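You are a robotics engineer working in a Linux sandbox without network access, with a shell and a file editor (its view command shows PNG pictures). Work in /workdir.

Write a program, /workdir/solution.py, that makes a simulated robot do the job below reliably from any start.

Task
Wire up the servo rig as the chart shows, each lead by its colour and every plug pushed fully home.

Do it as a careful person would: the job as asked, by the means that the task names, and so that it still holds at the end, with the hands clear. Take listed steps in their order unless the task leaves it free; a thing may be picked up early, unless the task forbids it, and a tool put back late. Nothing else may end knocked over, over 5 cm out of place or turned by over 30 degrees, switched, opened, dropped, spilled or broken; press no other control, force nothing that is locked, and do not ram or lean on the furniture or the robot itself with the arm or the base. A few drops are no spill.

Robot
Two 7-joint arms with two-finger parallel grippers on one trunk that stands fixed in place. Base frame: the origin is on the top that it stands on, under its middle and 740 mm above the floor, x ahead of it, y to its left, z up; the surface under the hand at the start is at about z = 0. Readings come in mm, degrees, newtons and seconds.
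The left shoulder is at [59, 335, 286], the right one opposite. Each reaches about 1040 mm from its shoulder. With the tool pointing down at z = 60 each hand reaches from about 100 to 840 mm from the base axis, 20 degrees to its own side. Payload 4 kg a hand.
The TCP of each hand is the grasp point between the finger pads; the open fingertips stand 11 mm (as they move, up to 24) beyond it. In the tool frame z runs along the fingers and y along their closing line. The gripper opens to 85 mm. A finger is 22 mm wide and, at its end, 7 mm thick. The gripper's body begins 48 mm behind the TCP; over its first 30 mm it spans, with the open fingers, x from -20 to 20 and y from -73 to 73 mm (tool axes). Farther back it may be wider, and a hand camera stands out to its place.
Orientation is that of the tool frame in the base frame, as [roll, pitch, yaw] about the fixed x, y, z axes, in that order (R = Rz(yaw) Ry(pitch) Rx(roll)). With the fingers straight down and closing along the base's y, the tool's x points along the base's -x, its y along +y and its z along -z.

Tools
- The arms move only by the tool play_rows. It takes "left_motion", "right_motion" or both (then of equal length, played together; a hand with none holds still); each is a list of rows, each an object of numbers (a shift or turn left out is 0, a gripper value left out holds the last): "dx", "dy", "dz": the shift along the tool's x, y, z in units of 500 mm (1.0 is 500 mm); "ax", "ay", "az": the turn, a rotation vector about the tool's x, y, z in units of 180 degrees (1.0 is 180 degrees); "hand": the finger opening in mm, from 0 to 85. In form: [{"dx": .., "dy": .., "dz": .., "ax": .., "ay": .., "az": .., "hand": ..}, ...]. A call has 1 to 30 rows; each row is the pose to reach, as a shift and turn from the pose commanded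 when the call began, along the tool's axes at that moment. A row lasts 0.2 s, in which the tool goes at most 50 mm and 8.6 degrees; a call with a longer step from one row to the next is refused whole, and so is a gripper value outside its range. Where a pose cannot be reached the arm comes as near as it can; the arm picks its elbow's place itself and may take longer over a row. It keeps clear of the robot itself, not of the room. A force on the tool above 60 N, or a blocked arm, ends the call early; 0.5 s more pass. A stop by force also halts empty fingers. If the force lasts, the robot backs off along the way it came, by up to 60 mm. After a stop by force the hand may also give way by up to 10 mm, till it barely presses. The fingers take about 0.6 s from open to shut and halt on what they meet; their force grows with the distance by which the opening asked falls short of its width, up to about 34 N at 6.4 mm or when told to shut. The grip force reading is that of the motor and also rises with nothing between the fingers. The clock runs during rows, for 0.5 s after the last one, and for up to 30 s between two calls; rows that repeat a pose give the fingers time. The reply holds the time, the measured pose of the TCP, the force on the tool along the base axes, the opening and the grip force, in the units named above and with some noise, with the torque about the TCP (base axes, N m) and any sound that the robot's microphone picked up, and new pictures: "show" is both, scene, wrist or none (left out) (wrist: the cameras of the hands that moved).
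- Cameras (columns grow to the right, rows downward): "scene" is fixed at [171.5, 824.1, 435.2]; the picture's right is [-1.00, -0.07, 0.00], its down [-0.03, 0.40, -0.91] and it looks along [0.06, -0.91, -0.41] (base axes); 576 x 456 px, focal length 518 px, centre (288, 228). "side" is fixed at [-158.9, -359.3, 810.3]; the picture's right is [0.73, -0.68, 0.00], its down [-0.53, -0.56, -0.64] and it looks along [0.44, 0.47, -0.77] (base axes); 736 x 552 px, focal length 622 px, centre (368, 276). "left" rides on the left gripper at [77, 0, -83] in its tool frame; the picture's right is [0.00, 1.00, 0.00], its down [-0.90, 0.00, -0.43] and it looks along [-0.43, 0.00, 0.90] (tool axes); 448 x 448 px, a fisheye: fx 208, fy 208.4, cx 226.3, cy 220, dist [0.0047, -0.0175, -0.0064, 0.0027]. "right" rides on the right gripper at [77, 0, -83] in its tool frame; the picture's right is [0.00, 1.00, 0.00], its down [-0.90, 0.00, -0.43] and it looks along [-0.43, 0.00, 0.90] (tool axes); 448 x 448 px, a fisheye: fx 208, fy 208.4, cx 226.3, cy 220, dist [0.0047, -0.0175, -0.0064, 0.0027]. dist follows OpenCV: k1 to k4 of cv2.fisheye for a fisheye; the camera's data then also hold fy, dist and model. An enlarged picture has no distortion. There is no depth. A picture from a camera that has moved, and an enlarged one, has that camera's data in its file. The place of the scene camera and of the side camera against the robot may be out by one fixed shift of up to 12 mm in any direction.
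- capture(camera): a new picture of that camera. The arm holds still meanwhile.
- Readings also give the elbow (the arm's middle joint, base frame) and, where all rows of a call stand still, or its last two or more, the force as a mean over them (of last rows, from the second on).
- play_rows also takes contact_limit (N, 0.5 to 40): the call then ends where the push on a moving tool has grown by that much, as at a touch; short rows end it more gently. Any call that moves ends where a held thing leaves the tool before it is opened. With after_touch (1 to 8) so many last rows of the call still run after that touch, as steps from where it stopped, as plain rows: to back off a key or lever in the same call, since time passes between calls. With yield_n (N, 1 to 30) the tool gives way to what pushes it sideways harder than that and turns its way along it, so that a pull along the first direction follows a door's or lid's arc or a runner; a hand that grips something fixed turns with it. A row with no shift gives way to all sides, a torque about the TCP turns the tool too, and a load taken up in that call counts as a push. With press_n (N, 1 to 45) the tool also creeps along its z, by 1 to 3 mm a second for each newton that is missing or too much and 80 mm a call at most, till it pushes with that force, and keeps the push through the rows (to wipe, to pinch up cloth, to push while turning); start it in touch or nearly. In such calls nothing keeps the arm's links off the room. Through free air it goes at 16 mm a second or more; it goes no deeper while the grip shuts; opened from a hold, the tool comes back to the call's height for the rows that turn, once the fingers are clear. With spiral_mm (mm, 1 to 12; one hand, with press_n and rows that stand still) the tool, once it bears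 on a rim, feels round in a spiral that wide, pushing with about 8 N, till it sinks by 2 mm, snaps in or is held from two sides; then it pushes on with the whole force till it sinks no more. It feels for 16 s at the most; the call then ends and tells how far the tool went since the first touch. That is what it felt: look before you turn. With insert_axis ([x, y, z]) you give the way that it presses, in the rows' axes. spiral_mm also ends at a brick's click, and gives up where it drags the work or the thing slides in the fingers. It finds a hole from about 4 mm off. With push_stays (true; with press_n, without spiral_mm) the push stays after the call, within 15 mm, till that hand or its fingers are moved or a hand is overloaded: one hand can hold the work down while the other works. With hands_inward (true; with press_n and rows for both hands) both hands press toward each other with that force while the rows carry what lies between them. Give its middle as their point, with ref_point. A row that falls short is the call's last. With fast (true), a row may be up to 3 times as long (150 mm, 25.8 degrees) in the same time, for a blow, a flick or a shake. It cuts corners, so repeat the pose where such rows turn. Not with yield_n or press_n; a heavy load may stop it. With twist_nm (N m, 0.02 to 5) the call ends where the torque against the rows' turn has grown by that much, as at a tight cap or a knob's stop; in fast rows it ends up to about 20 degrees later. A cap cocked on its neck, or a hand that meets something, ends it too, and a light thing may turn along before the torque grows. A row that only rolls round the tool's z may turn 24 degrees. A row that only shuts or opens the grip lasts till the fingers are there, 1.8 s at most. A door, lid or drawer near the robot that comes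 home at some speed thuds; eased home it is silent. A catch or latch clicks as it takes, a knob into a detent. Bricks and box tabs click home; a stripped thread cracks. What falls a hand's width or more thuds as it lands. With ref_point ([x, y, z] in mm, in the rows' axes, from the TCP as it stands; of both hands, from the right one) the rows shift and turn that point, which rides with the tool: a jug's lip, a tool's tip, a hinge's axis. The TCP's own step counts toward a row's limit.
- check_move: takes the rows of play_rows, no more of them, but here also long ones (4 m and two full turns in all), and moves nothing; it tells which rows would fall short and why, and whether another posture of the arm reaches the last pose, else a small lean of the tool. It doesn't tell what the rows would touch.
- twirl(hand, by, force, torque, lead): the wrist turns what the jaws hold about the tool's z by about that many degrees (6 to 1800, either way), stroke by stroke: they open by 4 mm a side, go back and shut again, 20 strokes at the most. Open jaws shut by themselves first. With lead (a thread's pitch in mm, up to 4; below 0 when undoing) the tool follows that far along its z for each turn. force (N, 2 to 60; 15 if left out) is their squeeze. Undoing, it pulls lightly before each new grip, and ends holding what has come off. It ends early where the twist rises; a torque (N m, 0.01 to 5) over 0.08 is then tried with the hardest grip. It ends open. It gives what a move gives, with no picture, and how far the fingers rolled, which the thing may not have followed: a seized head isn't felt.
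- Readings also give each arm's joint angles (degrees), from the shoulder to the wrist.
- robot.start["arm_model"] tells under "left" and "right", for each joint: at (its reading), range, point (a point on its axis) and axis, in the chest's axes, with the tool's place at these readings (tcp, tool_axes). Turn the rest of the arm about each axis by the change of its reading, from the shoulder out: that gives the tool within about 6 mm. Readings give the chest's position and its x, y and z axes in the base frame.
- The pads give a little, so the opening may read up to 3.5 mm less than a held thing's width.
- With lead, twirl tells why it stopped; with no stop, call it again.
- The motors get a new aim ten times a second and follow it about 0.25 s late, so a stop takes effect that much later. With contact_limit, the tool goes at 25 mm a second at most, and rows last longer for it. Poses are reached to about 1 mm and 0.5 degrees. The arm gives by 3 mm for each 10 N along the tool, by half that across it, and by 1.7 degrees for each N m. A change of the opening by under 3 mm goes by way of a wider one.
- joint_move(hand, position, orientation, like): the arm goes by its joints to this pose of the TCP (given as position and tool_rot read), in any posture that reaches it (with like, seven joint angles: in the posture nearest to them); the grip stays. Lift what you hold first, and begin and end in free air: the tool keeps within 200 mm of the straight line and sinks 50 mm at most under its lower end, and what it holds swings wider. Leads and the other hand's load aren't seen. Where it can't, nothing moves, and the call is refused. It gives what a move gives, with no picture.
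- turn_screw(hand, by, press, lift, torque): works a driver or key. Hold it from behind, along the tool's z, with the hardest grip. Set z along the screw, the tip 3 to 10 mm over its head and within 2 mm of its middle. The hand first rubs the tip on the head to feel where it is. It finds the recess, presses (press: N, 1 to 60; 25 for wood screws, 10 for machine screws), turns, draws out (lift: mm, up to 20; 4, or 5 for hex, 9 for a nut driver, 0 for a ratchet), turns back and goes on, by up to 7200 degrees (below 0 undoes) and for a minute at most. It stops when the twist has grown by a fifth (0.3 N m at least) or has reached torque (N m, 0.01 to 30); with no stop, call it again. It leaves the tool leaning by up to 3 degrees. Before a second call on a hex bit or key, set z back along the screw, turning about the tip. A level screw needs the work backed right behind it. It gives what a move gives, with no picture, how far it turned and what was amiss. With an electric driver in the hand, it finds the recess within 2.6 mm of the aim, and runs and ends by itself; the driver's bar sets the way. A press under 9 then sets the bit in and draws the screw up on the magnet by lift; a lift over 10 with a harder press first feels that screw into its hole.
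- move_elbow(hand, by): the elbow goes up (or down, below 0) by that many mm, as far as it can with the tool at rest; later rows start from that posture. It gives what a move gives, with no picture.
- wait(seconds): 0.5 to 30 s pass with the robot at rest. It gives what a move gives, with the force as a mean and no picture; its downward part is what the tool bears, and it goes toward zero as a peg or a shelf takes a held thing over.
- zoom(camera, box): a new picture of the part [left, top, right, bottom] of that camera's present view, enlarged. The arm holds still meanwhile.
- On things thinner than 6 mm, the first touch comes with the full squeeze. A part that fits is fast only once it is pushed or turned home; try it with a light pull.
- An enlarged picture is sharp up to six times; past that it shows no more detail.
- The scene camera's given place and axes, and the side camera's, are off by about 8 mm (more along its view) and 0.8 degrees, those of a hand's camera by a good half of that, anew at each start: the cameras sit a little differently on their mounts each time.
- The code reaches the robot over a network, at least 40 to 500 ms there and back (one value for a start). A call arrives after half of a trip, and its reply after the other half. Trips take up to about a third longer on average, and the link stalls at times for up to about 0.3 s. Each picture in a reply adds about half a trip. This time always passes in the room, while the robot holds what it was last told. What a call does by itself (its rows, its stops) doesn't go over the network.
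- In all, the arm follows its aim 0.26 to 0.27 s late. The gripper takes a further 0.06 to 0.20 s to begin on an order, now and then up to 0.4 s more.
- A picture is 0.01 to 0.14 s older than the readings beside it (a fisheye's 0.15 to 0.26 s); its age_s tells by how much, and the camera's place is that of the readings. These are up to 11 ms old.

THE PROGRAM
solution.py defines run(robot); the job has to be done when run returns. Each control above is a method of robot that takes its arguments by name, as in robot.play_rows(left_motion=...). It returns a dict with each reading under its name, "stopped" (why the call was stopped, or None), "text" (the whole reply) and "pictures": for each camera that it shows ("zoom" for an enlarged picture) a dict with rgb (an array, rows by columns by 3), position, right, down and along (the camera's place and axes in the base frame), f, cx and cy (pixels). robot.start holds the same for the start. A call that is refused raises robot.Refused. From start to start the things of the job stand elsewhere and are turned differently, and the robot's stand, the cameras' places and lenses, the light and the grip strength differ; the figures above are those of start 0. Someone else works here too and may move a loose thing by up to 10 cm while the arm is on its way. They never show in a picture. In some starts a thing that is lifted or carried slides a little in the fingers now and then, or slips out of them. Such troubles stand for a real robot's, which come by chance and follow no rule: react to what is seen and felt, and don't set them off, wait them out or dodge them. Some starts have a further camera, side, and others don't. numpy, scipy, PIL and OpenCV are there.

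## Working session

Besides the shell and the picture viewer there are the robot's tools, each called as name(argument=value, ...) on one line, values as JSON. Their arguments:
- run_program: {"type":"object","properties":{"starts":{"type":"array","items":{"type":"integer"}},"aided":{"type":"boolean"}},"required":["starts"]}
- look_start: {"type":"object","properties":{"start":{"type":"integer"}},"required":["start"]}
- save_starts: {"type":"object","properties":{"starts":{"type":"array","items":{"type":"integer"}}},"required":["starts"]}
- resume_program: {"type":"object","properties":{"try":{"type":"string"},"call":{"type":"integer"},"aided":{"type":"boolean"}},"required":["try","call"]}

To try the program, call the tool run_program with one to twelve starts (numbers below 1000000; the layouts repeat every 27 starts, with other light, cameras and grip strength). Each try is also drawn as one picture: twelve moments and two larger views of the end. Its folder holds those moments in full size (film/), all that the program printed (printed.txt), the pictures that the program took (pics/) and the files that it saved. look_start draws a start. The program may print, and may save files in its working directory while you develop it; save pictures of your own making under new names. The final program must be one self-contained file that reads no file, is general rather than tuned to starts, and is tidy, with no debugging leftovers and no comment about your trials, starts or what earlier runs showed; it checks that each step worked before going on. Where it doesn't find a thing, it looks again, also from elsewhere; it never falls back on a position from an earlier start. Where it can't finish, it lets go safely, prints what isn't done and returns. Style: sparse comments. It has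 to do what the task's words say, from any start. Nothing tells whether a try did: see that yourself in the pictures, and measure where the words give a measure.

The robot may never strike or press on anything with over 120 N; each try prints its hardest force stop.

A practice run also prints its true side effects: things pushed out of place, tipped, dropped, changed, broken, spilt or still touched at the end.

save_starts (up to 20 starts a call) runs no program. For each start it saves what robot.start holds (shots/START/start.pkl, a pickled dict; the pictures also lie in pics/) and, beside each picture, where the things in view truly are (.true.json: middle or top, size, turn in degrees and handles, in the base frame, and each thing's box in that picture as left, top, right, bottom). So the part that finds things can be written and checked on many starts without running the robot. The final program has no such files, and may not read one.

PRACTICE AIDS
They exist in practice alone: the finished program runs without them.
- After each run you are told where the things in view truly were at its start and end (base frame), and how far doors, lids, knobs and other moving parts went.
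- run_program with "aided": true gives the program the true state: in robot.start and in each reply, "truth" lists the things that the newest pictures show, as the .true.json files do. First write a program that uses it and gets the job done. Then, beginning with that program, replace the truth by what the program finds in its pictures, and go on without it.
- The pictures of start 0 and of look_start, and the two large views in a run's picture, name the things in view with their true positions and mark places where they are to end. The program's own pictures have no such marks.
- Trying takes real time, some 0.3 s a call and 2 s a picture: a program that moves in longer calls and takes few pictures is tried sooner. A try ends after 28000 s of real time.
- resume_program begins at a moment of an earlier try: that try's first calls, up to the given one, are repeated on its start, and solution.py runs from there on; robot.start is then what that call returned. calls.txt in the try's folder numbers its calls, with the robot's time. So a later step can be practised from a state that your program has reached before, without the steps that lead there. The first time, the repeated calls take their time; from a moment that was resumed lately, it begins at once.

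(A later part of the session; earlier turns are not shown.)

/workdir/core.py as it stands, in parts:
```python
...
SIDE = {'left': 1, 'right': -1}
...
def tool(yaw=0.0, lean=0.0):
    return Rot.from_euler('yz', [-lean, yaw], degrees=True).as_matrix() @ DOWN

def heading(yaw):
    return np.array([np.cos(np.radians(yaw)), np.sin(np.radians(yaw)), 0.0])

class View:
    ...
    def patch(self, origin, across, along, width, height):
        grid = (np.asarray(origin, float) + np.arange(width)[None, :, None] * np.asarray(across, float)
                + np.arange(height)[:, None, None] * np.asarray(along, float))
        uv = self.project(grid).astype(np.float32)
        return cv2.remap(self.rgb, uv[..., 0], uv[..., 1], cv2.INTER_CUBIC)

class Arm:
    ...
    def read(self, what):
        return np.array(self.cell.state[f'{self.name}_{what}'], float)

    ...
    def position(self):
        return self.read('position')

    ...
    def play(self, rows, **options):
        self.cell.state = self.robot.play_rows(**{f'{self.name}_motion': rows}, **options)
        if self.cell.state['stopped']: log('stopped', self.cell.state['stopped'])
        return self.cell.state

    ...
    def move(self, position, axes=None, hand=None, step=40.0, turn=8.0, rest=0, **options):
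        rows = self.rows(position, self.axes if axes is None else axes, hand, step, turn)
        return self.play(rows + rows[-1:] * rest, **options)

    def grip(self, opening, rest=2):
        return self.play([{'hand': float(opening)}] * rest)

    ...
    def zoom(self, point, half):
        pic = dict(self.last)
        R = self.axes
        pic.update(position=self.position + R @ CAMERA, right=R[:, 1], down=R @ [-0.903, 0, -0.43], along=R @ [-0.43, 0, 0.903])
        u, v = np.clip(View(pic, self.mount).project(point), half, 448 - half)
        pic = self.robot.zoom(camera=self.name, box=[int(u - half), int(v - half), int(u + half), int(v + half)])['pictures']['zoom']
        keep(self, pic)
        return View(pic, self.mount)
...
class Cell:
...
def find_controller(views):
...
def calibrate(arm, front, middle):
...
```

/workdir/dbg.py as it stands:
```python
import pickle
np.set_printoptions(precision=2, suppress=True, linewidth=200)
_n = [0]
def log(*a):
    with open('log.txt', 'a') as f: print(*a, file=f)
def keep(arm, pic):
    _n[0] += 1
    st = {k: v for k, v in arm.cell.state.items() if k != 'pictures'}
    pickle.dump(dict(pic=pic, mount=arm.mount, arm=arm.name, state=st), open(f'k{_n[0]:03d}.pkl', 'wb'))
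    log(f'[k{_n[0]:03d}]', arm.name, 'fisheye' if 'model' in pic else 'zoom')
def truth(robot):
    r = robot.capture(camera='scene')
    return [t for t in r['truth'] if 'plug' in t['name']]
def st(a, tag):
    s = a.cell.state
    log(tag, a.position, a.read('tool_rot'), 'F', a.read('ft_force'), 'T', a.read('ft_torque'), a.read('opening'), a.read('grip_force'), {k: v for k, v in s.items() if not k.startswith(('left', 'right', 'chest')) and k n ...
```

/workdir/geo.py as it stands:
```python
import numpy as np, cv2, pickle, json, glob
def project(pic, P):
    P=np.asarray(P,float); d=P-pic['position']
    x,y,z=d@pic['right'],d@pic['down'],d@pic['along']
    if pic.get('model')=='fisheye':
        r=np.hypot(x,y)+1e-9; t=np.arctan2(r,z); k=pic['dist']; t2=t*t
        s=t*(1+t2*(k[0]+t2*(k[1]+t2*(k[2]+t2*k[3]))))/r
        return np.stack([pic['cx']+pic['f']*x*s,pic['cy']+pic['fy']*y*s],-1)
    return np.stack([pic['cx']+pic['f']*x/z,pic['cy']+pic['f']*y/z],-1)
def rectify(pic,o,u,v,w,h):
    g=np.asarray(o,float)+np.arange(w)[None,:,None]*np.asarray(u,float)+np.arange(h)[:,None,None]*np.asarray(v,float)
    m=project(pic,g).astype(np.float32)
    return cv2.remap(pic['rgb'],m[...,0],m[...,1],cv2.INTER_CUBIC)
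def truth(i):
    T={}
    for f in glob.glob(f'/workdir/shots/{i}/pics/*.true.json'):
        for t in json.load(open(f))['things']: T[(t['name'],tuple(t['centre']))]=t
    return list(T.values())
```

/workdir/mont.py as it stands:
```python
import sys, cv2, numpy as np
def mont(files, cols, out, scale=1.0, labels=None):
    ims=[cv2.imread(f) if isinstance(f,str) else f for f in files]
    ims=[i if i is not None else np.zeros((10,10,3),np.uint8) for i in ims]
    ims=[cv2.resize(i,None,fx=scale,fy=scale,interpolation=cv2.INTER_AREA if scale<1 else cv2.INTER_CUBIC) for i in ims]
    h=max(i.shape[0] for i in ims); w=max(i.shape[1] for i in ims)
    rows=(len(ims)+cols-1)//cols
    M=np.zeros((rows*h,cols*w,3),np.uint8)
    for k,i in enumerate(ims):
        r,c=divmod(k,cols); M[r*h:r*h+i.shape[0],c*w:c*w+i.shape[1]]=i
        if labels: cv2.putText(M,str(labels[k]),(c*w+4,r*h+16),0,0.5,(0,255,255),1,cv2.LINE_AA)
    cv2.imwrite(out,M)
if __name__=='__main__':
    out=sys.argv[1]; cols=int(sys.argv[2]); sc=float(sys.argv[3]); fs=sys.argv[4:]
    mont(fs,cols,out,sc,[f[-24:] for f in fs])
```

```bash
cd /workdir; python3 - <<'E'
from geo import *; from mont import mont
def grid(a,x0,y0,s):
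    a=np.ascontiguousarray(a[...,::-1])
    for x in range(-100,900,100):
        i=int((x0-x)/s)
        if 0<=i<a.shape[0]: a[i,::3]=(0,255,255); cv2.putText(a,str(x),(0,i),0,.4,(255,255,255))
    for y in range(-900,900,100):
        j=int((y0-y)/s)
        if 0<=j<a.shape[1]: a[::3,j]=(0,255,255); cv2.putText(a,str(y),(j,12),0,.4,(255,255,255))
    return a
ims=[]
s=pickle.load(open('shots/4/start.pkl','rb'))
ims.append(grid(rectify(s['pictures']['side'],[800,800,305],[0,-1.5,0],[-1.5,0,0],440,400),800,800,1.5))
s=pickle.load(open('shots/2/start.pkl','rb'))
ims.append(grid(rectify(s['pictures']['side'],[800,800,305],[0,-1.5,0],[-1.5,0,0],440,400),800,800,1.5))
s=pickle.load(open('shots/0/start.pkl','rb'))
ims.append(grid(rectify(s['pictures']['side'],[400,330,70],[0,-1.5,0],[-1.5,0,0],440,400),400,330,1.5))
s=pickle.load(open('shots/7/start.pkl','rb'))
ims.append(grid(rectify(s['pictures']['side'],[400,330,0],[0,-1.5,0],[-1.5,0,0],440,400),400,330,1.5))
mont(ims,4,'v/a.png',1)
E
```

```text
(no output)
```

View /workdir/v/a.png

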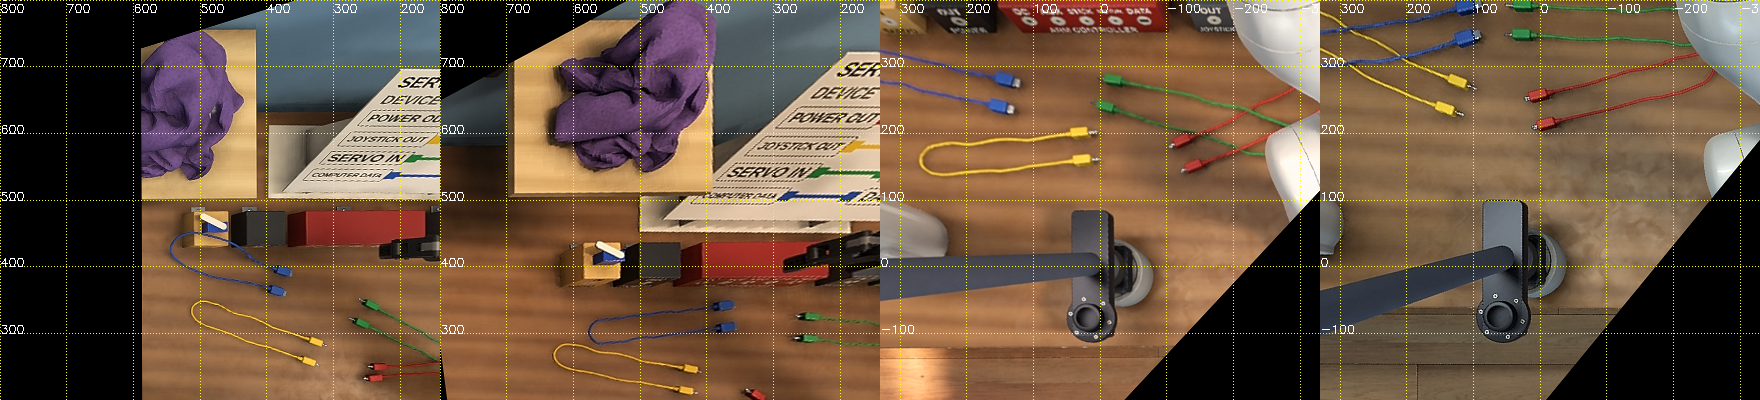

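```bash
cd /workdir; cat > aided.py <<'E'
CHART = {'blue': ('COMPUTER', 'DATA'), 'green': ('SERVO', 'MOTOR'), 'red': ('POWER', 'DC'), 'yellow': ('JOYSTICK', 'STICK')}
PIN = {'blue': 10, 'green': 15, 'red': 10, 'yellow': 15}
def wrap(a): return (a + 180) % 360 - 180
def stow(a):
    a.move([330, a.side*330, 260], tool(a.side*20))
    a.cell.state = a.robot.joint_move(hand=a.name, position=[230, a.side*600, 140], orientation=[180, 0, 180+a.side*75], like=[-58, 18, 0, 127, 0, 35, 163])
    log('stow', a.position, a.read('joint angles'))
def park(a):
    a.move([340, a.side*330, 140], tool(a.side*20), hand=85)
    a.move([230, a.side*600, 140], tool(a.side*75))
    log('park', a.position, a.read('joint angles'))
def unpark(a):
    a.move([340, a.side*330, 140], tool(a.side*20))
def plugs(robot, a, colour=None):
    r = robot.capture(camera=a.name); a.last = r['pictures'][a.name]
    a.cell.state = dict(a.cell.state, truth=r['truth'])
    keep(a, a.last)
    return [t for t in r['truth'] if 'plug' in t['name'] and (colour is None or colour in t['name'])]
def run(robot):
    cell = Cell(robot); L, R = cell.arms['left'], cell.arms['right']
    front, middle = find_controller([View(robot.start['pictures'][h]) for h in SIDE])
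    stow(R); stow(L)
    for a, colours in [(R, ['blue']), (L, ['green', 'red']), (R, ['yellow'])]:
        unpark(a)
        if not hasattr(a, 'sockets'): calibrate(a, front, middle)
        for colour in colours:
            for sock in CHART[colour][::-1]:
                s = a.sockets[sock]
                a.move([front - 110, middle, 190], tool(0), hand=85, rest=1)
                P = plugs(robot, a)
                log(colour, sock, ' '.join(f"{t['name'][0]}{[int(x) for x in t['centre']]}/{t['yaw']:.0f},{t['tilt']}" for t in P))
                P = [t for t in P if colour in t['name'] and t['centre'][2] < 25]
                if not P: continue
                T = min(P, key=lambda t: np.linalg.norm(np.array(t['centre']) - s))
                for k in range(3):
                    yaw = wrap(T['yaw'] + 90); d = heading(yaw); pin = PIN[colour]
                    c = np.array(T['centre']) + d * (T['size'][2] / 2 - pin - 16)
                    if yaw * a.side < -90: yaw += a.side * 360
                    if abs(yaw) > 150 and k == 0: a.move([c[0], c[1], 150], tool(yaw / 2))
                    a.move([c[0] + 25 * d[0], c[1] + 25 * d[1], 90], tool(yaw), rest=1)
                    P = plugs(robot, a, colour)
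                    T2 = min(P, key=lambda t: np.linalg.norm(np.array(t['centre']) - T['centre']))
                    moved = np.linalg.norm(np.array(T2['centre']) - T['centre']); T = T2
                    if moved < 2: break
                    log('MOVED', moved)
                a.zoom(c, 55)
                a.move([c[0], c[1], 42], tool(yaw), hand=26 + 4 * (colour == 'blue'), rest=1); st(a, ' above'); log(' want', c, yaw, a.read('joint angles'))
                a.move([c[0], c[1], 24.8], tool(yaw), step=5, contact_limit=6); st(a, ' down')
                a.grip(0); st(a, ' grip')
                gz = a.position[2] - 7
                a.zoom(c + d * 3, 38)
                a.move([c[0], c[1], 110], tool(yaw), step=20); st(a, ' up')
                if abs(yaw) > 150: a.move([(c[0] + s[0] - 80) / 2, (c[1] + s[1]) / 2, 110], tool(yaw / 2), step=25)
                a.move([s[0] - 80, s[1], 110], tool(0), step=25); st(a, ' over')
                tgt = np.array([s[0] - 16 - pin - 5, s[1], s[2] + gz])
                a.move(tgt - [40, 0, 0], tool(0), step=20, rest=1); st(a, ' pre')
                plugs(robot, a)
                a.zoom(a.position + [3, 0, -gz], 38)
                a.move(tgt, tool(0), step=15, rest=1)
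                a.move(tgt, tool(0), rest=1); st(a, ' pre')
                P = plugs(robot, a, colour); log(' held', [(np.array(t['centre']) - a.position, t['yaw'], t['tilt']) for t in P])
                a.zoom(s - [15, 0, 0], 38)
                a.move(a.position + [pin + 5 + 14, 0, 0], step=2, contact_limit=20); st(a, ' push')
                if a.position[0] < s[0] - 19:
                    a.play([{}] * 5, press_n=20, spiral_mm=4, insert_axis=[-1, 0, 0]); st(a, ' spiral')
                a.grip(28); st(a, ' open')
                a.move(a.position + [-3, 0, 30], rest=1); a.zoom(s - [10, 0, 0], 45)
                a.move([s[0] - 60, s[1], 140])
        a.move([front - 110, middle, 190], tool(0), hand=85, rest=1); plugs(robot, a)
        park(a)
E
sed -i "s/k not in ('text', 'pictures', 'truth', 'stopped', 'clock')/k not in ('text', 'pictures', 'truth', 'stopped', 'clock') and not k.startswith('stopped')/" dbg.py
sed -i "s/if self.cell.state\['stopped'\]: log('stopped', self.cell.state\['stopped'\])/if self.cell.state['stopped']: log('   STOP', self.cell.state['stopped'][:90])/" core.py
cat core.py dbg.py aided.py > solution.py
```

```text
(no output)
```

run_program(starts=[0,4,8,25], aided=true)

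```text
start 0: the program ran to its end; ended at 285 s after 219 calls; force stops 0; side effects: none; picture: runs/008_start0/film.png
truly, at the start (base frame, mm): red lead middle [257.0, -244.0, 3.0]; red plug middle [176.0, -120.0, 7.0], turned 20.0 degrees; red plug middle [216.0, -101.0, 7.0], turned 23.0 degrees; yellow lead middle [196.0, 208.0, 3.0]; yellow plug middle [186.0, 57.0, 7.0], turned -175.0 degrees; yellow plug middle [230.0, 61.0, 7.0], turned -175.0 degrees; green lead middle [248.0, -156.0, 4.0]; green plug middle [273.0, 24.0, 7.0], turned -17.0 degrees; green plug middle [315.0, 11.0, 7.0], turned -10.0 degrees; blue lead middle [329.0, 331.0, 3.0]; blue plug middle [273.0, 193.0, 7.0], turned 166.0 degrees; blue plug middle [316.0, 183.0, 7.0], turned 166.0 degrees; wiring chart middle [580.0, 98.0, 161.0], turned -88.0 degrees; purple t-shirt middle [567.0, 550.0, 345.0]
truly, at the end (base frame, mm): red lead middle [243.0, 21.0, 3.0]; red plug middle [135.0, 121.0, 7.0], turned 62.0 degrees; red plug middle [151.0, 129.0, 7.0], turned 48.0 degrees; yellow lead middle [260.0, 186.0, 6.0]; yellow plug middle [163.0, 145.0, 7.0], turned -163.0 degrees; yellow plug middle [383.0, 40.0, 30.0], turned -90.0 degrees; green lead middle [268.0, 160.0, 17.0]; green plug middle [383.0, 350.0, 30.0], turned -90.0 degrees; green plug middle [383.0, -5.0, 30.0], turned -90.0 degrees; blue lead middle [248.0, -142.0, 12.0]; blue plug middle [381.0, -275.0, 30.0], turned -90.0 degrees; blue plug middle [381.0, -50.0, 30.0], turned -90.0 degrees

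start 4: the program ran to its end; ended at 274 s after 219 calls; force stops 0; side effects: none; picture: runs/008_start4/film.png
truly, at the start (base frame, mm): red lead middle [186.0, -169.0, 5.0]; red plug middle [169.0, -17.0, 7.0], turned 6.0 degrees; red plug middle [192.0, -27.0, 7.0], turned 0.0 degrees; yellow lead middle [276.0, 253.0, 3.0]; yellow plug middle [204.0, 120.0, 7.0], turned 160.0 degrees; yellow plug middle [245.0, 105.0, 7.0], turned 160.0 degrees; green lead middle [222.0, -158.0, 3.0]; green plug middle [285.0, 12.0, 7.0], turned -24.0 degrees; green plug middle [324.0, -9.0, 7.0], turned -28.0 degrees; blue lead middle [419.0, 315.0, 25.0]; blue plug middle [353.0, 188.0, 7.0], turned 162.0 degrees; blue plug middle [395.0, 175.0, 7.0], turned 162.0 degrees; wiring chart middle [625.0, -10.0, 161.0], turned -91.0 degrees; purple t-shirt middle [617.0, 550.0, 345.0]; light switch rocker middle [734.0, -450.0, 403.0], turned to 7.0 degrees (shut -7.0, open 7.0)
truly, at the end (base frame, mm): red lead middle [184.0, -81.0, 3.0]; red plug middle [229.0, 60.0, 7.0], turned -32.0 degrees; red plug middle [244.0, 51.0, 7.0], turned -16.0 degrees; yellow lead middle [292.0, -56.0, 15.0]; yellow plug middle [433.0, -160.0, 30.0], turned -90.0 degrees; yellow plug middle [433.0, 40.0, 30.0], turned -90.0 degrees; green lead middle [283.0, 147.0, 12.0]; green plug middle [433.0, 350.0, 30.0], turned -90.0 degrees; green plug middle [433.0, -5.0, 30.0], turned -90.0 degrees; blue lead middle [294.0, -151.0, 14.0]; blue plug middle [431.0, -275.0, 30.0], turned -90.0 degrees; blue plug middle [431.0, -50.0, 30.0], turned -90.0 degrees; purple t-shirt middle [617.0, 550.0, 345.0]
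truly, parts that move: light switch rocker turns from -7 (shut) to 7 (open) degrees: 7 at the start, 7 to 7 on the way, 7 at the end

start 8: the program ran to its end; ended at 311 s after 223 calls; force stops 0; side effects: none; picture: runs/008_start8/film.png
truly, at the start (base frame, mm): red lead middle [192.0, -156.0, 3.0]; red plug middle [167.0, -10.0, 7.0], turned 1.0 degrees; red plug middle [211.0, -9.0, 7.0], turned 1.0 degrees; yellow lead middle [336.0, 354.0, 3.0]; yellow plug middle [239.0, 239.0, 7.0], turned 148.0 degrees; yellow plug middle [276.0, 216.0, 7.0], turned 148.0 degrees; green lead middle [383.0, -243.0, 3.0]; green plug middle [352.0, -65.0, 7.0], turned 3.0 degrees; green plug middle [396.0, -63.0, 7.0], turned 3.0 degrees; blue lead middle [396.0, 275.0, 3.0]; blue plug middle [350.0, 136.0, 7.0], turned 168.0 degrees; blue plug middle [393.0, 127.0, 7.0], turned 168.0 degrees; purple t-shirt middle [617.0, 550.0, 345.0]; wiring chart middle [629.0, 56.0, 161.0], turned -90.0 degrees; light switch rocker middle [734.0, -450.0, 403.0], turned to 7.0 degrees (shut -7.0, open 7.0)
truly, at the end (base frame, mm): red lead middle [353.0, 27.0, 10.0]; red plug middle [233.0, 19.0, 10.0], turned 120.0 degrees; red plug middle [431.0, 130.0, 30.0], turned -90.0 degrees; yellow lead middle [281.0, -43.0, 10.0]; yellow plug middle [433.0, -160.0, 30.0], turned -90.0 degrees; yellow plug middle [405.0, 62.0, 24.0], turned -82.0 degrees; green lead middle [385.0, 217.0, 25.0]; green plug middle [430.0, 350.0, 30.0], turned -90.0 degrees; green plug middle [433.0, -5.0, 30.0], turned -90.0 degrees; blue lead middle [388.0, 261.0, 14.0]; blue plug middle [399.0, 55.0, 7.0], turned -151.0 degrees; blue plug middle [436.0, 224.0, 15.0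], turned 97.0 degrees; purple t-shirt middle [617.0, 550.0, 345.0]
truly, parts that move: light switch rocker turns from -7 (shut) to 7 (open) degrees: 7 at the start, 7 to 7 on the way, 7 at the end

start 25: the program ran to its end; ended at 314 s after 222 calls; force stops 0; side effects: none; picture: runs/008_start25/film.png
truly, at the start (base frame, mm): red lead middle [343.0, -358.0, 3.0]; red plug middle [291.0, -219.0, 7.0], turned 12.0 degrees; red plug middle [334.0, -210.0, 7.0], turned 12.0 degrees; yellow lead middle [287.0, 30.0, 3.0]; yellow plug middle [202.0, -95.0, 7.0], turned 154.0 degrees; yellow plug middle [242.0, -114.0, 7.0], turned 154.0 degrees; green lead middle [358.0, -297.0, 4.0]; green plug middle [348.0, -121.0, 7.0], turned -4.0 degrees; green plug middle [391.0, -124.0, 7.0], turned -4.0 degrees; blue lead middle [300.0, 191.0, 3.0]; blue plug middle [357.0, 55.0, 7.0], turned -149.0 degrees; blue plug middle [395.0, 77.0, 7.0], turned -149.0 degrees; wiring chart middle [640.0, -38.0, 161.0], turned -90.0 degrees; purple t-shirt middle [618.0, 450.0, 345.0]
truly, at the end (base frame, mm): red lead middle [311.0, 57.0, 11.0]; red plug middle [431.0, 31.0, 30.0], turned -92.0 degrees; red plug middle [428.0, 140.0, 30.0], turned -89.0 degrees; yellow lead middle [293.0, -156.0, 11.0]; yellow plug middle [433.0, -260.0, 30.0], turned -90.0 degrees; yellow plug middle [433.0, -60.0, 30.0], turned -90.0 degrees; green lead middle [279.0, 77.0, 10.0]; green plug middle [433.0, 250.0, 30.0], turned -90.0 degrees; green plug middle [433.0, -105.0, 30.0], turned -91.0 degrees; blue lead middle [381.0, 32.0, 19.0]; blue plug middle [360.0, 51.0, 15.0], turned 70.0 degrees; blue plug middle [374.0, -186.0, 7.0], turned -16.0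 degrees
```

```bash
cd /workdir; cat > lg.py <<'E'
import sys,re,glob
d=sorted(glob.glob(f'runs/*{sys.argv[1]}'))[-1]
k=''
for l in open(d+'/log.txt'):
    l=l.rstrip()
    m=re.match(r'\[k(\d+)\]',l)
    if m: k=m.group(1); continue
    if re.match(r' (pre|up|over|above|open|want)|stow|park|   STOP.*changed by as much',l) and 'heard' not in l: continue
    l=re.sub(r' T \[.*?\]','',l); l=re.sub(r'\] \[[^\]]*\] F','] F',l); l=re.sub(r' +',' ',l).replace('array','').replace('[ ','[')
    print(k,l[:230])
E
python3 lg.py 008_start8 | grep -v " down"; python3 lg.py 008_start25 | head -18;  python3 lg.py 008_start0 | tail -32| grep -v " down"
```

```text
004 right mount [-1.08 -1.61 5.69 -0.64 -0.1 0.28 2.45 -1.06] rms 0.123 [7, 6, 6, 6] [446.8 40.77 30. ]
005 blue DATA r[167, -10, 7]/1,90 r[211, -9, 7]/1,90 y[239, 239, 7]/148,90 y[276, 216, 7]/148,90 g[352, -65, 7]/3,90 g[396, -63, 7]/3,90 b[350, 136, 7]/168,90 b[393, 127, 7]/168,90
007  grip [394.2 129.7 25.9] F [0.8 -0.7 0.5] 18.1 24.9
011  held [(([-125.9, 103.7, -41.9]), -170.0, 90), (([2.1, -0.3, -18.9]), -90.0, 90)]
012  push [428.9 -49.5 48.6] F [-1.4 -0.7 -0.7] 18.1 25.1 {'heard': 'snap'}
014 blue COMPUTER r[167, -10, 7]/1,90 r[211, -9, 7]/1,90 y[239, 239, 7]/148,90 y[276, 216, 7]/148,90 g[352, -65, 7]/3,90 g[396, -63, 7]/3,90 b[290, 55, 7]/-170,90 b[431, -50, 30]/-90,91
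016  grip [289.5 57.7 25.1] F [-0.2 0.1 0.1] 18.0 25.3
020  held [(([2.9, 0.2, -18. ]), -90.0, 90), (([14.9, 224.2, -18. ]), -90.0, 91)]
021  push [429. -274.7 47.5] F [0.1 -0.9 -3.3] 18.0 25.1 {'heard': 'snap'}
027 left mount [-2.25 1.5 6.05 0.58 -0.17 -0.08 0.06 -2.93] rms 0.111 [6, 5, 4, 5] [444.4 38.9 30. ]
028 green MOTOR r[167, -10, 7]/1,90 r[226, -71, 7]/31,90 y[239, 239, 7]/148,90 y[276, 216, 7]/148,90 g[352, -65, 7]/3,90 g[396, -63, 7]/3,90 b[431, -275, 30]/-90,91 b[431, -50, 30]/-90,91
030  grip [398. -68.3 26.2] F [1.2 1.7 2.6] 14.2 24.4
034  held [(([-59.4, -50.3, -42.8]), -38.0, 90), (([5.6, -0.3, -18.8]), -90.0, 90)]
035  push [428.8 -5.2 48.9] F [-0.5 1.2 -0.5] 14.2 25.1 {'heard': 'snap'}
037 green SERVO r[167, -10, 7]/1,90 r[295, -78, 7]/-7,90 y[239, 239, 7]/148,90 y[276, 216, 7]/148,90 g[349, -57, 7]/-38,90 g[433, -5, 30]/-90,90 b[431, -275, 30]/-90,90 b[428, -47, 31]/-98,87
039  grip [345. -61.4 27.5] F [-1.7 1.9 6.5] 14.2 24.9
040  up [347. -60.7 107. ] F [0. 0. -0.2] 14.2 25.5 {'heard': 'pop'}
040  over [363.6 348.7 109.6] F [-0.2 -1.9 -1.7] 14.2 24.7 {'heard': 'pop'}
043  held [(([5.1, 0. , -19.5]), -90.0, 90), (([25.1, -353. , -20.5]), -92.0, 90)]
044  push [426. 349.9 49.9] F [-3.5 0.7 -0.3] 14.2 25.1
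046 red DC r[167, -10, 7]/1,90 r[322, -65, 7]/-32,90 y[239, 239, 7]/148,90 y[276, 216, 7]/150,90 g[430, 350, 30]/-89,90 g[433, -4, 30]/-92,90 b[394, 51, 7]/-155,90 b[436, 223, 14]/85,68
048  grip [320.7 -66.9 25.7] F [0. -1. -0.2] 14.0 25.3
052  held [(([-266.5, -130.6, -41.7]), 47.0, 90), (([2.5, 0.4, -18.7]), -90.0, 90)]
053  push [429.1 130. 48.4] F [0.3 2.3 -0.9] 14.0 25.2 {'heard': 'snap'}
055 red POWER r[146, -2, 7]/49,90 r[431, 130, 30]/-90,91 y[239, 239, 7]/148,90 y[276, 216, 7]/150,90 g[430, 350, 30]/-89,90 g[433, -4, 30]/-92,90 b[394, 51, 7]/-155,90 b[436, 223, 14]/85,68
057  grip [149.6 -4.1 25.1] F [-0.9 0.3 1.3] 13.8 25.0
061  held [(([3.8, -0.2, -18.4]), -90.0, 90), (([17.8, -109.2, -18.4]), -90.0, 91)]
062  push [414.1 239.9 48.1] F [-1.6 0. 0.2] 13.8 24.7
062  STOP stopped in row 5 (left hand): it sank and bears again, or is held from two sides; the comm
062  spiral [424. 240.8 51.4] F [-1.3 0.1 0.4] 13.8 24.2 {'the left tool went since the first touch': [9.6, 0.9, 3.5]}
065 yellow STICK r[425, 240, 33]/-90,83 r[431, 130, 30]/-90,91 y[239, 239, 7]/148,90 y[276, 216, 7]/150,90 g[430, 350, 30]/-89,90 g[433, -4, 30]/-91,90 b[394, 51, 7]/-155,90 b[436, 219, 14]/90,70
067  grip [277.1 222.9 27.3] F [-1.4 -0.6 6.7] 14.3 25.2
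068  STOP stopped in row 2 (right hand): the held thing left the tool; the commanded pose is now the
070  STOP stopped in row 2 (right hand): the arm was blocked; the commanded pose is now the measured
071  held [(([-210.7, 196.8, -42.7]), 106.0, 90), (([29.3, -2.2, -10.7]), -97.0, 97)]
072  push [391.4 43.9 45.2] F [-2.5 -1. -1.1] 6.8 25.0 {'stops so far': 1}
072  spiral [392. 43. 42.7] F [-8.1 -0.5 -1.1] 6.5 23.8 {'the right tool went since the first touch': [0.3, -1.2, -2.4], 'stops so far': 1}
074 yellow JOYSTICK r[309, 164, 7]/34,90 r[431, 130, 30]/-90,91 y[176, 241, 7]/99,90 y[417, 40, 32]/-105,102 g[430, 350, 30]/-89,90 g[433, -5, 30]/-90,90 b[399, 55, 7]/-151,90 b[436, 223, 14]/92,67
076  grip [180.7 242.3 25. ] F [0.6 -0.2 2. ] 14.0 24.9 {'stops so far': 1}
080  held [(([5. , 0.4, -18.3]), -90.0, 90), (([-4. , 219.4, -23.3]), -83.0, 98)]
081  push [429.2 -159.7 47.6] F [-0.7 -0.1 -1. ] 14.0 24.9 {'heard': 'snap', 'stops so far': 1}
004 right mount [0.5 -0.66 -7.75 0.16 -0.09 -0.32 4.05 3.17] rms 0.098 [7, 7, 5, 6] [445.4 -59.35 30. ]
005 blue DATA r[291, -219, 7]/12,90 r[334, -210, 7]/12,90 y[202, -95, 7]/154,90 y[242, -114, 7]/154,90 g[348, -121, 7]/-4,90 g[391, -124, 7]/-4,90 b[357, 55, 7]/-149,89 b[395, 77, 7]/-149,90
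007  down [355.9 58. 24.9] F [0.7 -0.4 -0.3] 30.3 0.1
007  grip [356. 58. 25.3] F [-0.1 0.3 -0.8] 18.0 33.7
011  held [(([3. , -0.5, -18. ]), -90.0, 90), (([-19. , 226.5, -42. ]), -150.0, 90)]
012  push [427.9 -149.7 48.1] F [-0.9 -0.1 -0.1] 18.0 33.4 {'heard': 'snap'}
014 blue COMPUTER r[291, -219, 7]/12,90 r[334, -210, 7]/12,90 y[202, -95, 7]/154,90 y[242, -114, 7]/154,90 g[348, -121, 7]/-4,90 g[391, -124, 7]/-4,90 b[431, -150, 30]/-90,90 b[396, 78, 7]/-150,90
016  down [394.9 79.4 25. ] F [-0.2 0.5 -0.1] 30.6 0.0
016  grip [394.9 79.5 24.9] F [0.9 0.7 0.3] 17.8 33.5
020  held [(([17.5, 224.1, -18.2]), -90.0, 90), (([2.5, 0.1, -17.2]), -90.0, 90)]
021  push [428.6 -374.9 48.2] F [-0.4 -0.8 -1.4] 17.8 33.5 {'heard': 'snap'}
027 left mount [0.42 0.56 5.9 -0.04 -0.1 -0.1 3.77 1.28] rms 0.115 [4, 5, 4, 5] [445.11 -61.24 30. ]
028 green MOTOR r[291, -219, 7]/12,90 r[334, -210, 7]/12,90 y[202, -95, 7]/154,90 y[242, -114, 7]/155,90 g[348, -121, 7]/-4,90 g[391, -124, 7]/-4,90 b[431, -150, 30]/-90,90 b[431, -375, 30]/-90,89
030  down [389.3 -129.4 25. ] F [-0.8 -1. -0.5] 26.1 0.1
030  grip [389.3 -129.6 25.5] F [-0.6 0.6 -0.1] 14.0 33.6
034  held [(([-60.5, -14.5, -40.8]), -4.0, 90), (([5.5, -0.5, -17.8]), -90.0, 90)]
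035  push [416.3 -105.7 48.2] F [-0.9 2.1 0.4] 14.0 33.9
035  STOP stopped in row 5 (left hand): it sank and bears again, or is held from two sides; the comm
037 green SERVO r[176, -119, 7]/21,90 r[220, -99, 7]/25,90 y[185, 53, 7]/-157,90 y[240, -30, 7]/-175,90 g[301, -2, 7]/-28,90 g[383, -5, 30]/-90,91 b[381, -275, 30]/-90,90 b[381, -50, 30]/-90,90
039  grip [298.7 -6.1 24.2] F [1.4 -0.1 0.2] 14.0 33.9
043  held [(([4.8, 0.4, -16.5]), -90.0, 90), (([23.8, -354.6, -16.5]), -90.0, 91)]
044  push [378.7 350.1 47.1] F [-1.8 0. -1.2] 14.0 34.2 {'heard': 'snap'}
046 red DC r[133, 114, 8]/63,88 r[149, 123, 7]/45,90 y[162, 137, 7]/-168,90 y[201, 92, 7]/169,90 g[383, 350, 30]/-90,90 g[383, -5, 30]/-90,91 b[381, -275, 30]/-90,90 b[381, -50, 30]/-90,90
048  grip [150.8 121.4 37.6] F [0.3 0.3 2. ] 0.0 24.0
049  STOP stopped in row 2 (left hand): the held thing left the tool; the commanded pose is now the
051  STOP stopped in row 4 (left hand): the arm was blocked (upper arm on something outside); the co
052  held [(([-231.3, -13.1, -53. ]), 63.0, 88), (([-214.3, -5.1, -53. ]), 47.0, 90)]
053  push [384.1 129.5 60.6] F [-18.2 2.3 4.5] 0.0 27.3 {'hardest press of base, trunk or arm so far': '68 N', 'stops so far': 1}
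055 red POWER r[132, 116, 7]/63,88 r[149, 124, 7]/47,90 y[162, 138, 7]/-169,90 y[203, 94, 7]/169,90 g[383, 350, 30]/-90,90 g[383, -5, 30]/-90,91 b[381, -275, 30]/-90,90 b[381, -50, 30]/-90,90
057  grip [151.8 122. 37.9] F [0.3 -0.6 1. ] 0.1 23.4 {'hardest press of base, trunk or arm so far': '68 N', 'stops so far': 1}
058  STOP stopped in row 2 (left hand): the held thing left the tool; the commanded pose is now the
058  STOP stopped in row 15 (left hand): the arm was blocked (upper arm on something outside); the c
058  STOP stopped in row 3 (left hand): the arm was blocked (upper arm on something outside); the co
060  STOP stopped in row 4 (left hand): the arm was blocked (upper arm on something outside); the co
060  STOP stopped in row 2 (left hand): the arm was blocked (upper arm on something outside); the co
061  held [(([-214.9, -109.8, -82.6]), 61.0, 88), (([-197.9, -101.8, -82.6]), 45.0, 90)]
062  push [377. 227.9 89.5] F [0.3 0. 0.2] 0.1 27.7 {'hardest press of base, trunk or arm so far': '68 N', 'stops so far': 5}
065 yellow STICK r[133, 118, 7]/61,88 r[150, 126, 7]/45,90 y[163, 140, 7]/-168,90 y[203, 95, 7]/169,90 g[383, 350, 30]/-90,90 g[383, -5, 30]/-90,91 b[381, -275, 30]/-90,90 b[381, -50, 30]/-90,90
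067  grip [204.1 100.5 27.4] F [-1.3 -0.1 3.4] 14.0 34.0 {'hardest press of base, trunk or arm so far': '68 N', 'stops so far': 5}
071  held [(([-195.6, 103.5, -43.6]), -164.0, 90), (([4.4, 0.5, -20.6]), -90.0, 90)]
072  push [378.7 40.1 50.4] F [-1.1 -0.8 -0.5] 14.0 33.9 {'heard': 'snap', 'hardest press of base, trunk or arm so far': '68 N', 'stops so far': 5}
074 yellow JOYSTICK r[134, 121, 7]/60,89 r[150, 129, 7]/48,90 y[163, 143, 7]/-164,90 y[383, 40, 30]/-90,90 g[383, 350, 30]/-90,90 g[383, -5, 30]/-90,91 b[381, -275, 30]/-90,90 b[381, -50, 30]/-90,90
076  grip [161.2 147.8 37.9] F [-0.8 -0.4 0.9] 0.1 27.4 {'hardest press of base, trunk or arm so far': '68 N', 'stops so far': 5}
080  held [(([-196.6, 304.8, -54.1]), -163.0, 90), (([23.4, 199.8, -31.1]), -90.0, 90)]
081  push [384.1 -160. 61.2] F [-1.4 1.7 0.3] 0.1 26.8 {'hardest press of base, trunk or arm so far': '68 N', 'stops so far': 5}
```

```bash
cd /workdir; cat > ov.py <<'E'
import sys,pickle,glob,cv2,numpy as np
from mont import mont
from core import View
ims=[];lab=[]
for run in sys.argv[3:]:
    d=sorted(glob.glob(f'runs/*{run}'))[-1]
    for f in sorted(glob.glob(d+'/k*.pkl')):
        k=pickle.load(open(f,'rb')); p=k['state'][k['arm']+'_position']
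        if 'model' in k['pic'] and p[2]>175:
            s=float(sys.argv[2])
            a=View(k['pic'],k['mount']).patch([530,450,7],[0,-s,0],[-s,0,0],int(900/s),int(470/s))
            ims.append(a[...,::-1].copy()); lab.append(run[-7:]+' '+f[-7:-4])
mont(ims,int(sys.argv[1]),'v/a.png',1,lab)
E
python3 ov.py 4 1.9 008_start0 008_start8
```

```text
(no output)
```

View /workdir/v/a.png

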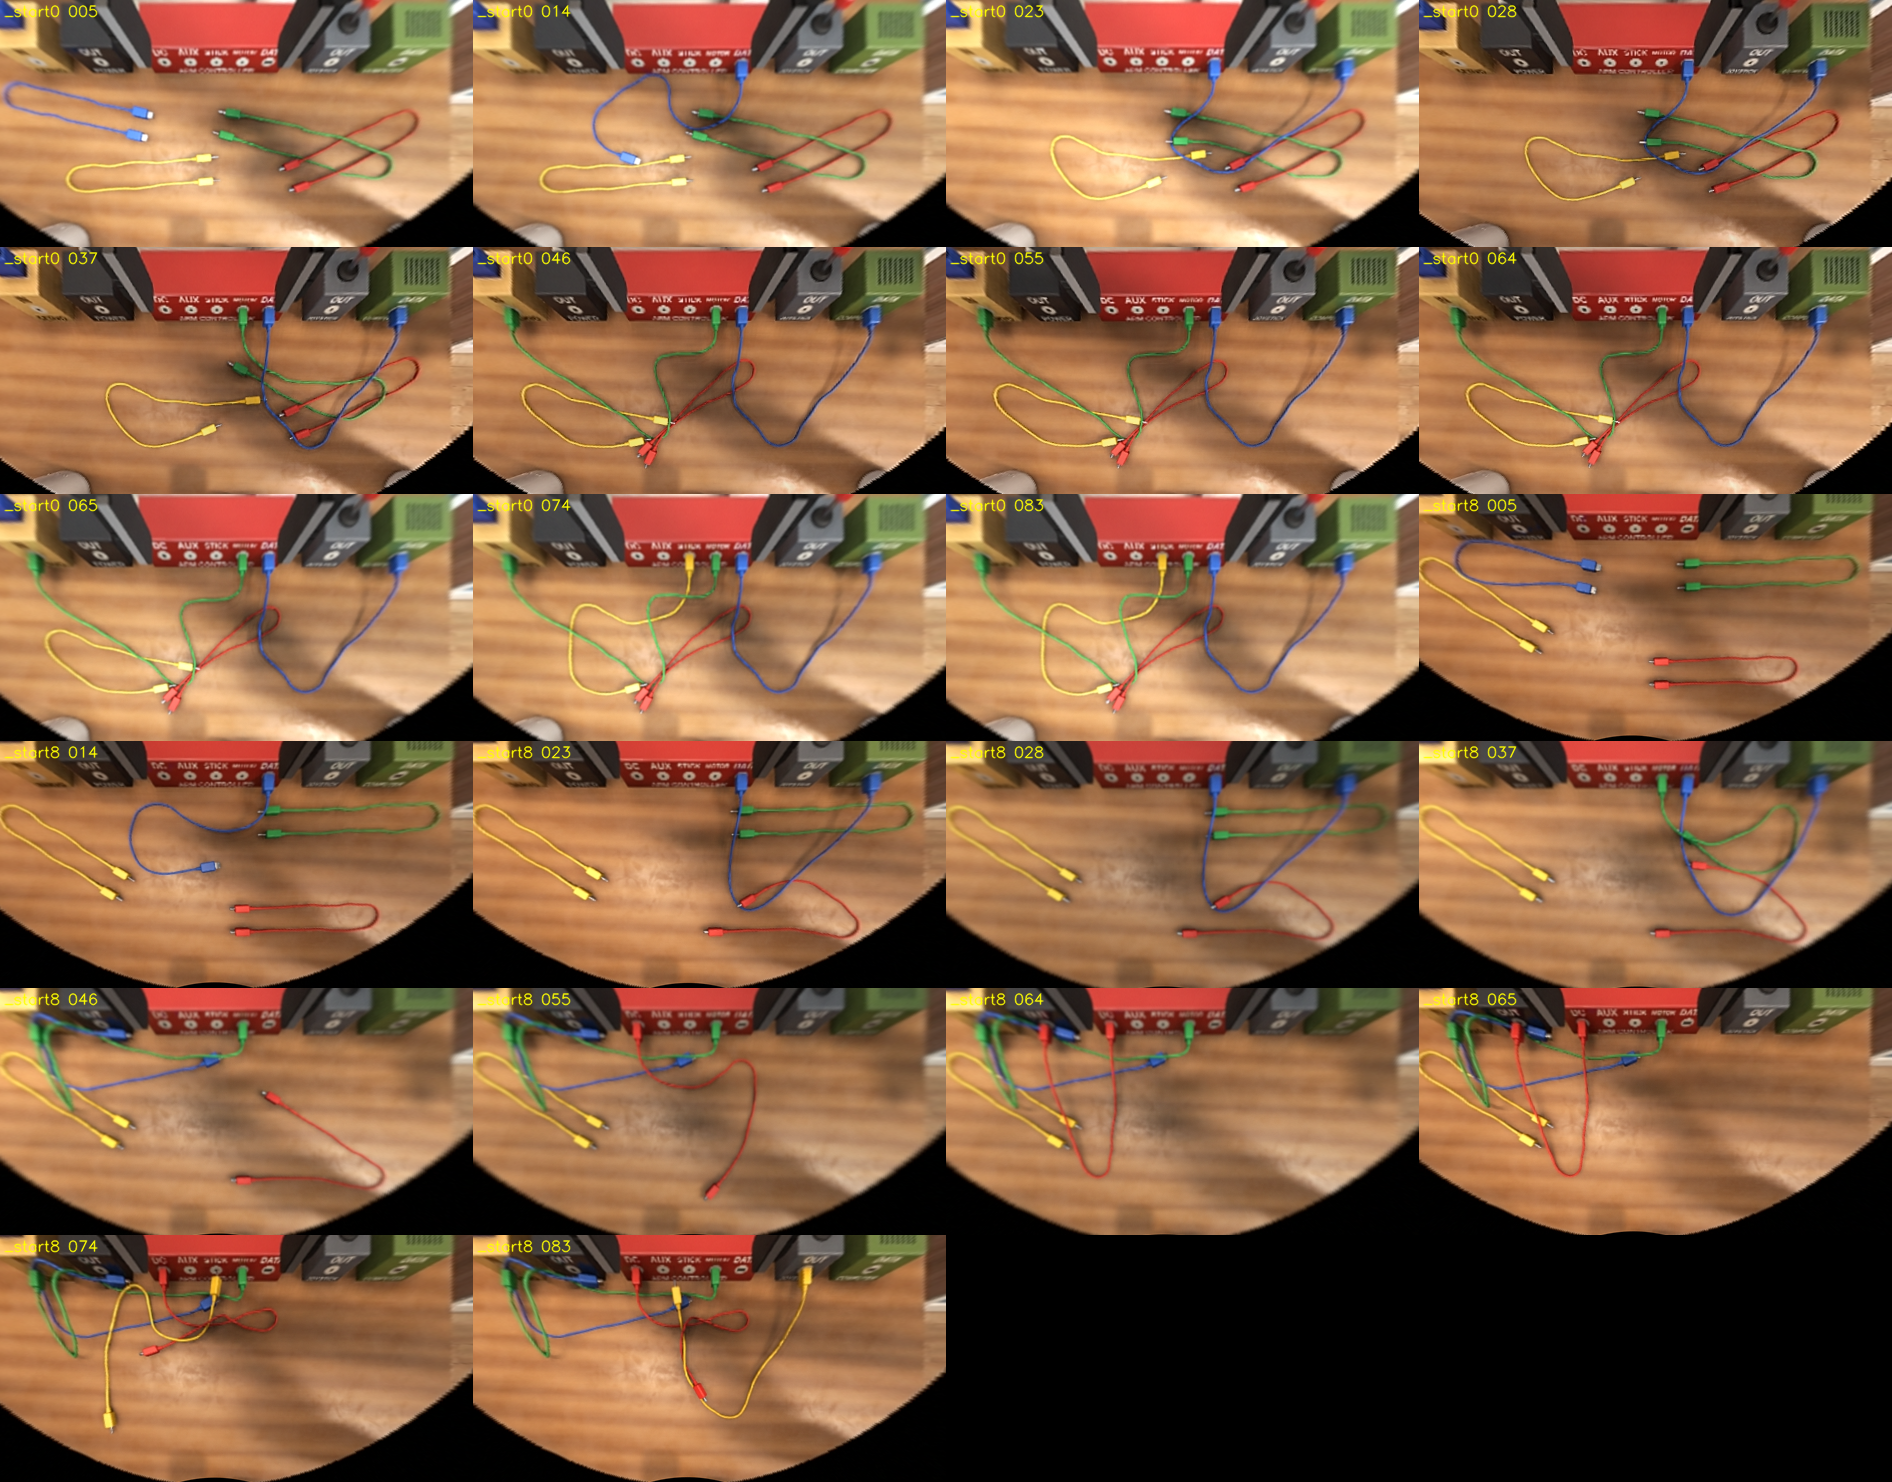

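```bash
cd /workdir; cat > col.py <<'E'
from core import *
import pickle,glob,json
from geo import truth
W,H=900,900
img=np.full((H,W,3),255,np.uint8)
def pt(u,v): return int(W/2+u*200),int(H/2-v*200)
COL={'r':(0,0,255),'g':(0,160,0),'b':(255,0,0),'y':(0,190,230)}
rng=np.random.default_rng(0)
tiles=[]
for i in range(40):
    s=pickle.load(open(f'shots/{i}/start.pkl','rb')); T=truth(i)
    for h in SIDE:
        v=View(s['pictures'][h])
        a=v.patch([385,300,7],[0,-2,0],[-2,0,0],300,120).astype(np.float32)
        ok=a.max(2)>25
        L=np.log(a+6); f=np.stack([L[...,0]-L[...,1],L[...,2]-L[...,1]],-1)
        m=np.median(f[ok],0); f=f-m
        if i<8: print(np.median(a[ok],0),m.round(2))
        for u,w in f[ok][rng.integers(0,ok.sum(),400)]: cv2.circle(img,pt(u,w),0,(120,120,120),-1)
        for t in T:
            if 'plug' not in t['name']: continue
            c=np.array(t['centre'])
            if np.linalg.norm(c[:2]-v.eye[:2])>280: continue
            b=v.patch(c+[14,14,0],[0,-1,0],[-1,0,0],29,29).astype(np.float32); b=cv2.blur(b,(5,5))
            L=np.log(b+6); g=np.stack([L[...,0]-L[...,1],L[...,2]-L[...,1]],-1).reshape(-1,2)-m
            dirn={'r':(1,0.2),'g':(-1,0),'b':(-.5,1),'y':(-.5,-1)}[t['name'][0]]
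            k=np.argmax(g@dirn); cv2.circle(img,pt(*g[k]),2,COL[t['name'][0]],-1)
for k in np.arange(-2,2.1,.5):
    img[pt(0,k)[1],::4]=0; img[::4,pt(k,0)[0]]=0
cv2.imwrite('v/a.png',img)
E
python3 col.py; python3 - <<'E'
from geo import *
for i in range(27):
    T=truth(i); out=[]
    for c in ['red','green','yellow','blue']:
        P=np.array([t['centre'] for t in T if t['name']==c+' plug']).mean(0)
        t=[t for t in T if t['name']==c+' lead'][0]
        C=np.array(t['corners']); d=np.linalg.norm(C-P,axis=1); b=C[np.argsort(d)[2:]].mean(0)
        out.append(f"{c[0]} {b[0]:.0f},{b[1]:.0f} L{np.linalg.norm(b-P):.0f} r{np.hypot(b[0]-60,b[1]-330):.0f} z{t['top_z']:.0f}")
    print(i,' | '.join(out))
E
```

```text
[183. 130.  90.] [ 0.33 -0.34]
[185. 138.  99.] [ 0.28 -0.31]
[165. 125.  88.] [ 0.26 -0.32]
[143. 109.  76.] [ 0.25 -0.31]
[176. 123.  82.] [ 0.35 -0.37]
[178. 121.  77.] [ 0.36 -0.4 ]
[158. 116.  80.] [ 0.3  -0.34]
[153. 108.  73.] [ 0.31 -0.36]
[186. 135.  91.] [ 0.31 -0.37]
[180. 127.  82.] [ 0.33 -0.39]
[136.  95.  64.] [ 0.35 -0.38]
[160. 113.  74.] [ 0.33 -0.4 ]
[166. 125.  89.] [ 0.27 -0.29]
[157. 111.  73.] [ 0.31 -0.35]
[166. 130.  98.] [ 0.23 -0.28]
[150. 113.  81.] [ 0.27 -0.3 ]
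0 r 307,-342 L256 r715 z8 | g 211,-286 L315 r635 z7 | y 192,320 L261 r132 z7 | b 354,440 L258 r314 z7
1 r 338,-252 L258 r646 z7 | g 185,-270 L317 r612 z7 | y 317,395 L261 r265 z8 | b 298,412 L260 r252 z7
2 r 68,-206 L258 r536 z7 | g 334,-418 L317 r797 z7 | y 310,392 L262 r258 z7 | b 352,318 L259 r292 z7
3 r 197,-296 L259 r641 z7 | g 339,-371 L309 r754 z7 | y 262,326 L258 r203 z7 | b 200,223 L258 r176 z7
4 r 188,-282 L261 r626 z7 | g 158,-282 L319 r620 z7 | y 318,356 L261 r259 z7 | b 452,410 L243 r400 z67
5 r 314,-334 L256 r710 z7 | g 184,-436 L314 r777 z7 | y 216,414 L262 r177 z7 | b 266,252 L258 r221 z7
6 r 267,-275 L258 r639 z7 | g 342,-358 L306 r744 z7 | y 155,382 L261 r109 z7 | b 388,445 L257 r348 z7
7 r 299,-266 L259 r642 z7 | g 359,-300 L318 r697 z7 | y 368,349 L261 r308 z7 | b 316,354 L259 r258 z7
8 r 195,-268 L259 r614 z7 | g 392,-381 L318 r784 z7 | y 398,448 L261 r358 z7 | b 410,375 L246 r352 z7
9 r 208,-417 L255 r762 z8 | g 154,-386 L312 r723 z7 | y 170,182 L261 r185 z7 | b 420,205 L259 r381 z7
10 r 164,-285 L257 r624 z7 | g 250,-396 L317 r751 z7 | y 200,340 L262 r140 z7 | b 270,311 L258 r210 z7
11 r 233,-342 L258 r693 z7 | g 340,-382 L305 r766 z7 | y 291,326 L261 r231 z7 | b 411,263 L258 r357 z7
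12 r 267,-463 L259 r820 z7 | g 334,-414 L305 r793 z7 | y 304,142 L259 r308 z7 | b 348,280 L258 r293 z7
13 r 211,-337 L259 r684 z7 | g 242,-394 L317 r747 z7 | y 298,410 L261 r251 z7 | b 348,338 L255 r288 z7
14 r 66,-206 L257 r536 z7 | g 215,-376 L318 r723 z7 | y 284,430 L259 r245 z7 | b 206,278 L246 r154 z16
15 r 258,-356 L259 r714 z7 | g 436,-505 L317 r916 z7 | y 202,342 L261 r143 z7 | b 284,342 L259 r224 z7
16 r 296,-231 L257 r609 z7 | g 242,-346 L318 r700 z7 | y 220,412 L261 r180 z7 | b 421,396 L255 r367 z7
17 r 301,-280 L257 r656 z7 | g 406,-302 L317 r720 z7 | y 179,323 L261 r119 z7 | b 245,370 L258 r189 z7
18 r 226,-338 L259 r688 z7 | g 329,-289 L317 r675 z7 | y 276,250 L260 r230 z7 | b 426,422 L259 r377 z7
19 r 272,-216 L257 r586 z7 | g 206,-324 L317 r671 z7 | y 280,484 L262 r269 z8 | b 296,338 L258 r237 z7
20 r 155,-347 L259 r684 z7 | g 373,-316 L318 r717 z7 | y 336,425 L260 r292 z7 | b 324,374 L258 r267 z7
21 r 240,-315 L258 r670 z7 | g 350,-476 L318 r856 z7 | y 170,308 L261 r112 z7 | b 290,317 L258 r230 z7
22 r 322,-378 L257 r755 z7 | g 250,-313 L316 r671 z7 | y 177,248 L261 r143 z7 | b 350,360 L259 r291 z7
23 r 300,-270 L259 r646 z7 | g 352,-460 L318 r842 z7 | y 316,406 L262 r267 z7 | b 400,251 L245 r349 z17
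24 r 278,-198 L253 r571 z7 | g 344,-438 L303 r819 z7 | y 236,493 L261 r240 z7 | b 380,414 L258 r331 z7
25 r 368,-466 L258 r854 z7 | g 359,-420 L297 r807 z7 | y 338,130 L261 r343 z7 | b 240,286 L258 r185 z8
26 r 248,-474 L258 r825 z7 | g 332,-398 L318 r777 z7 | y 320,338 L260 r260 z8 | b 352,324 L258 r292 z7
```

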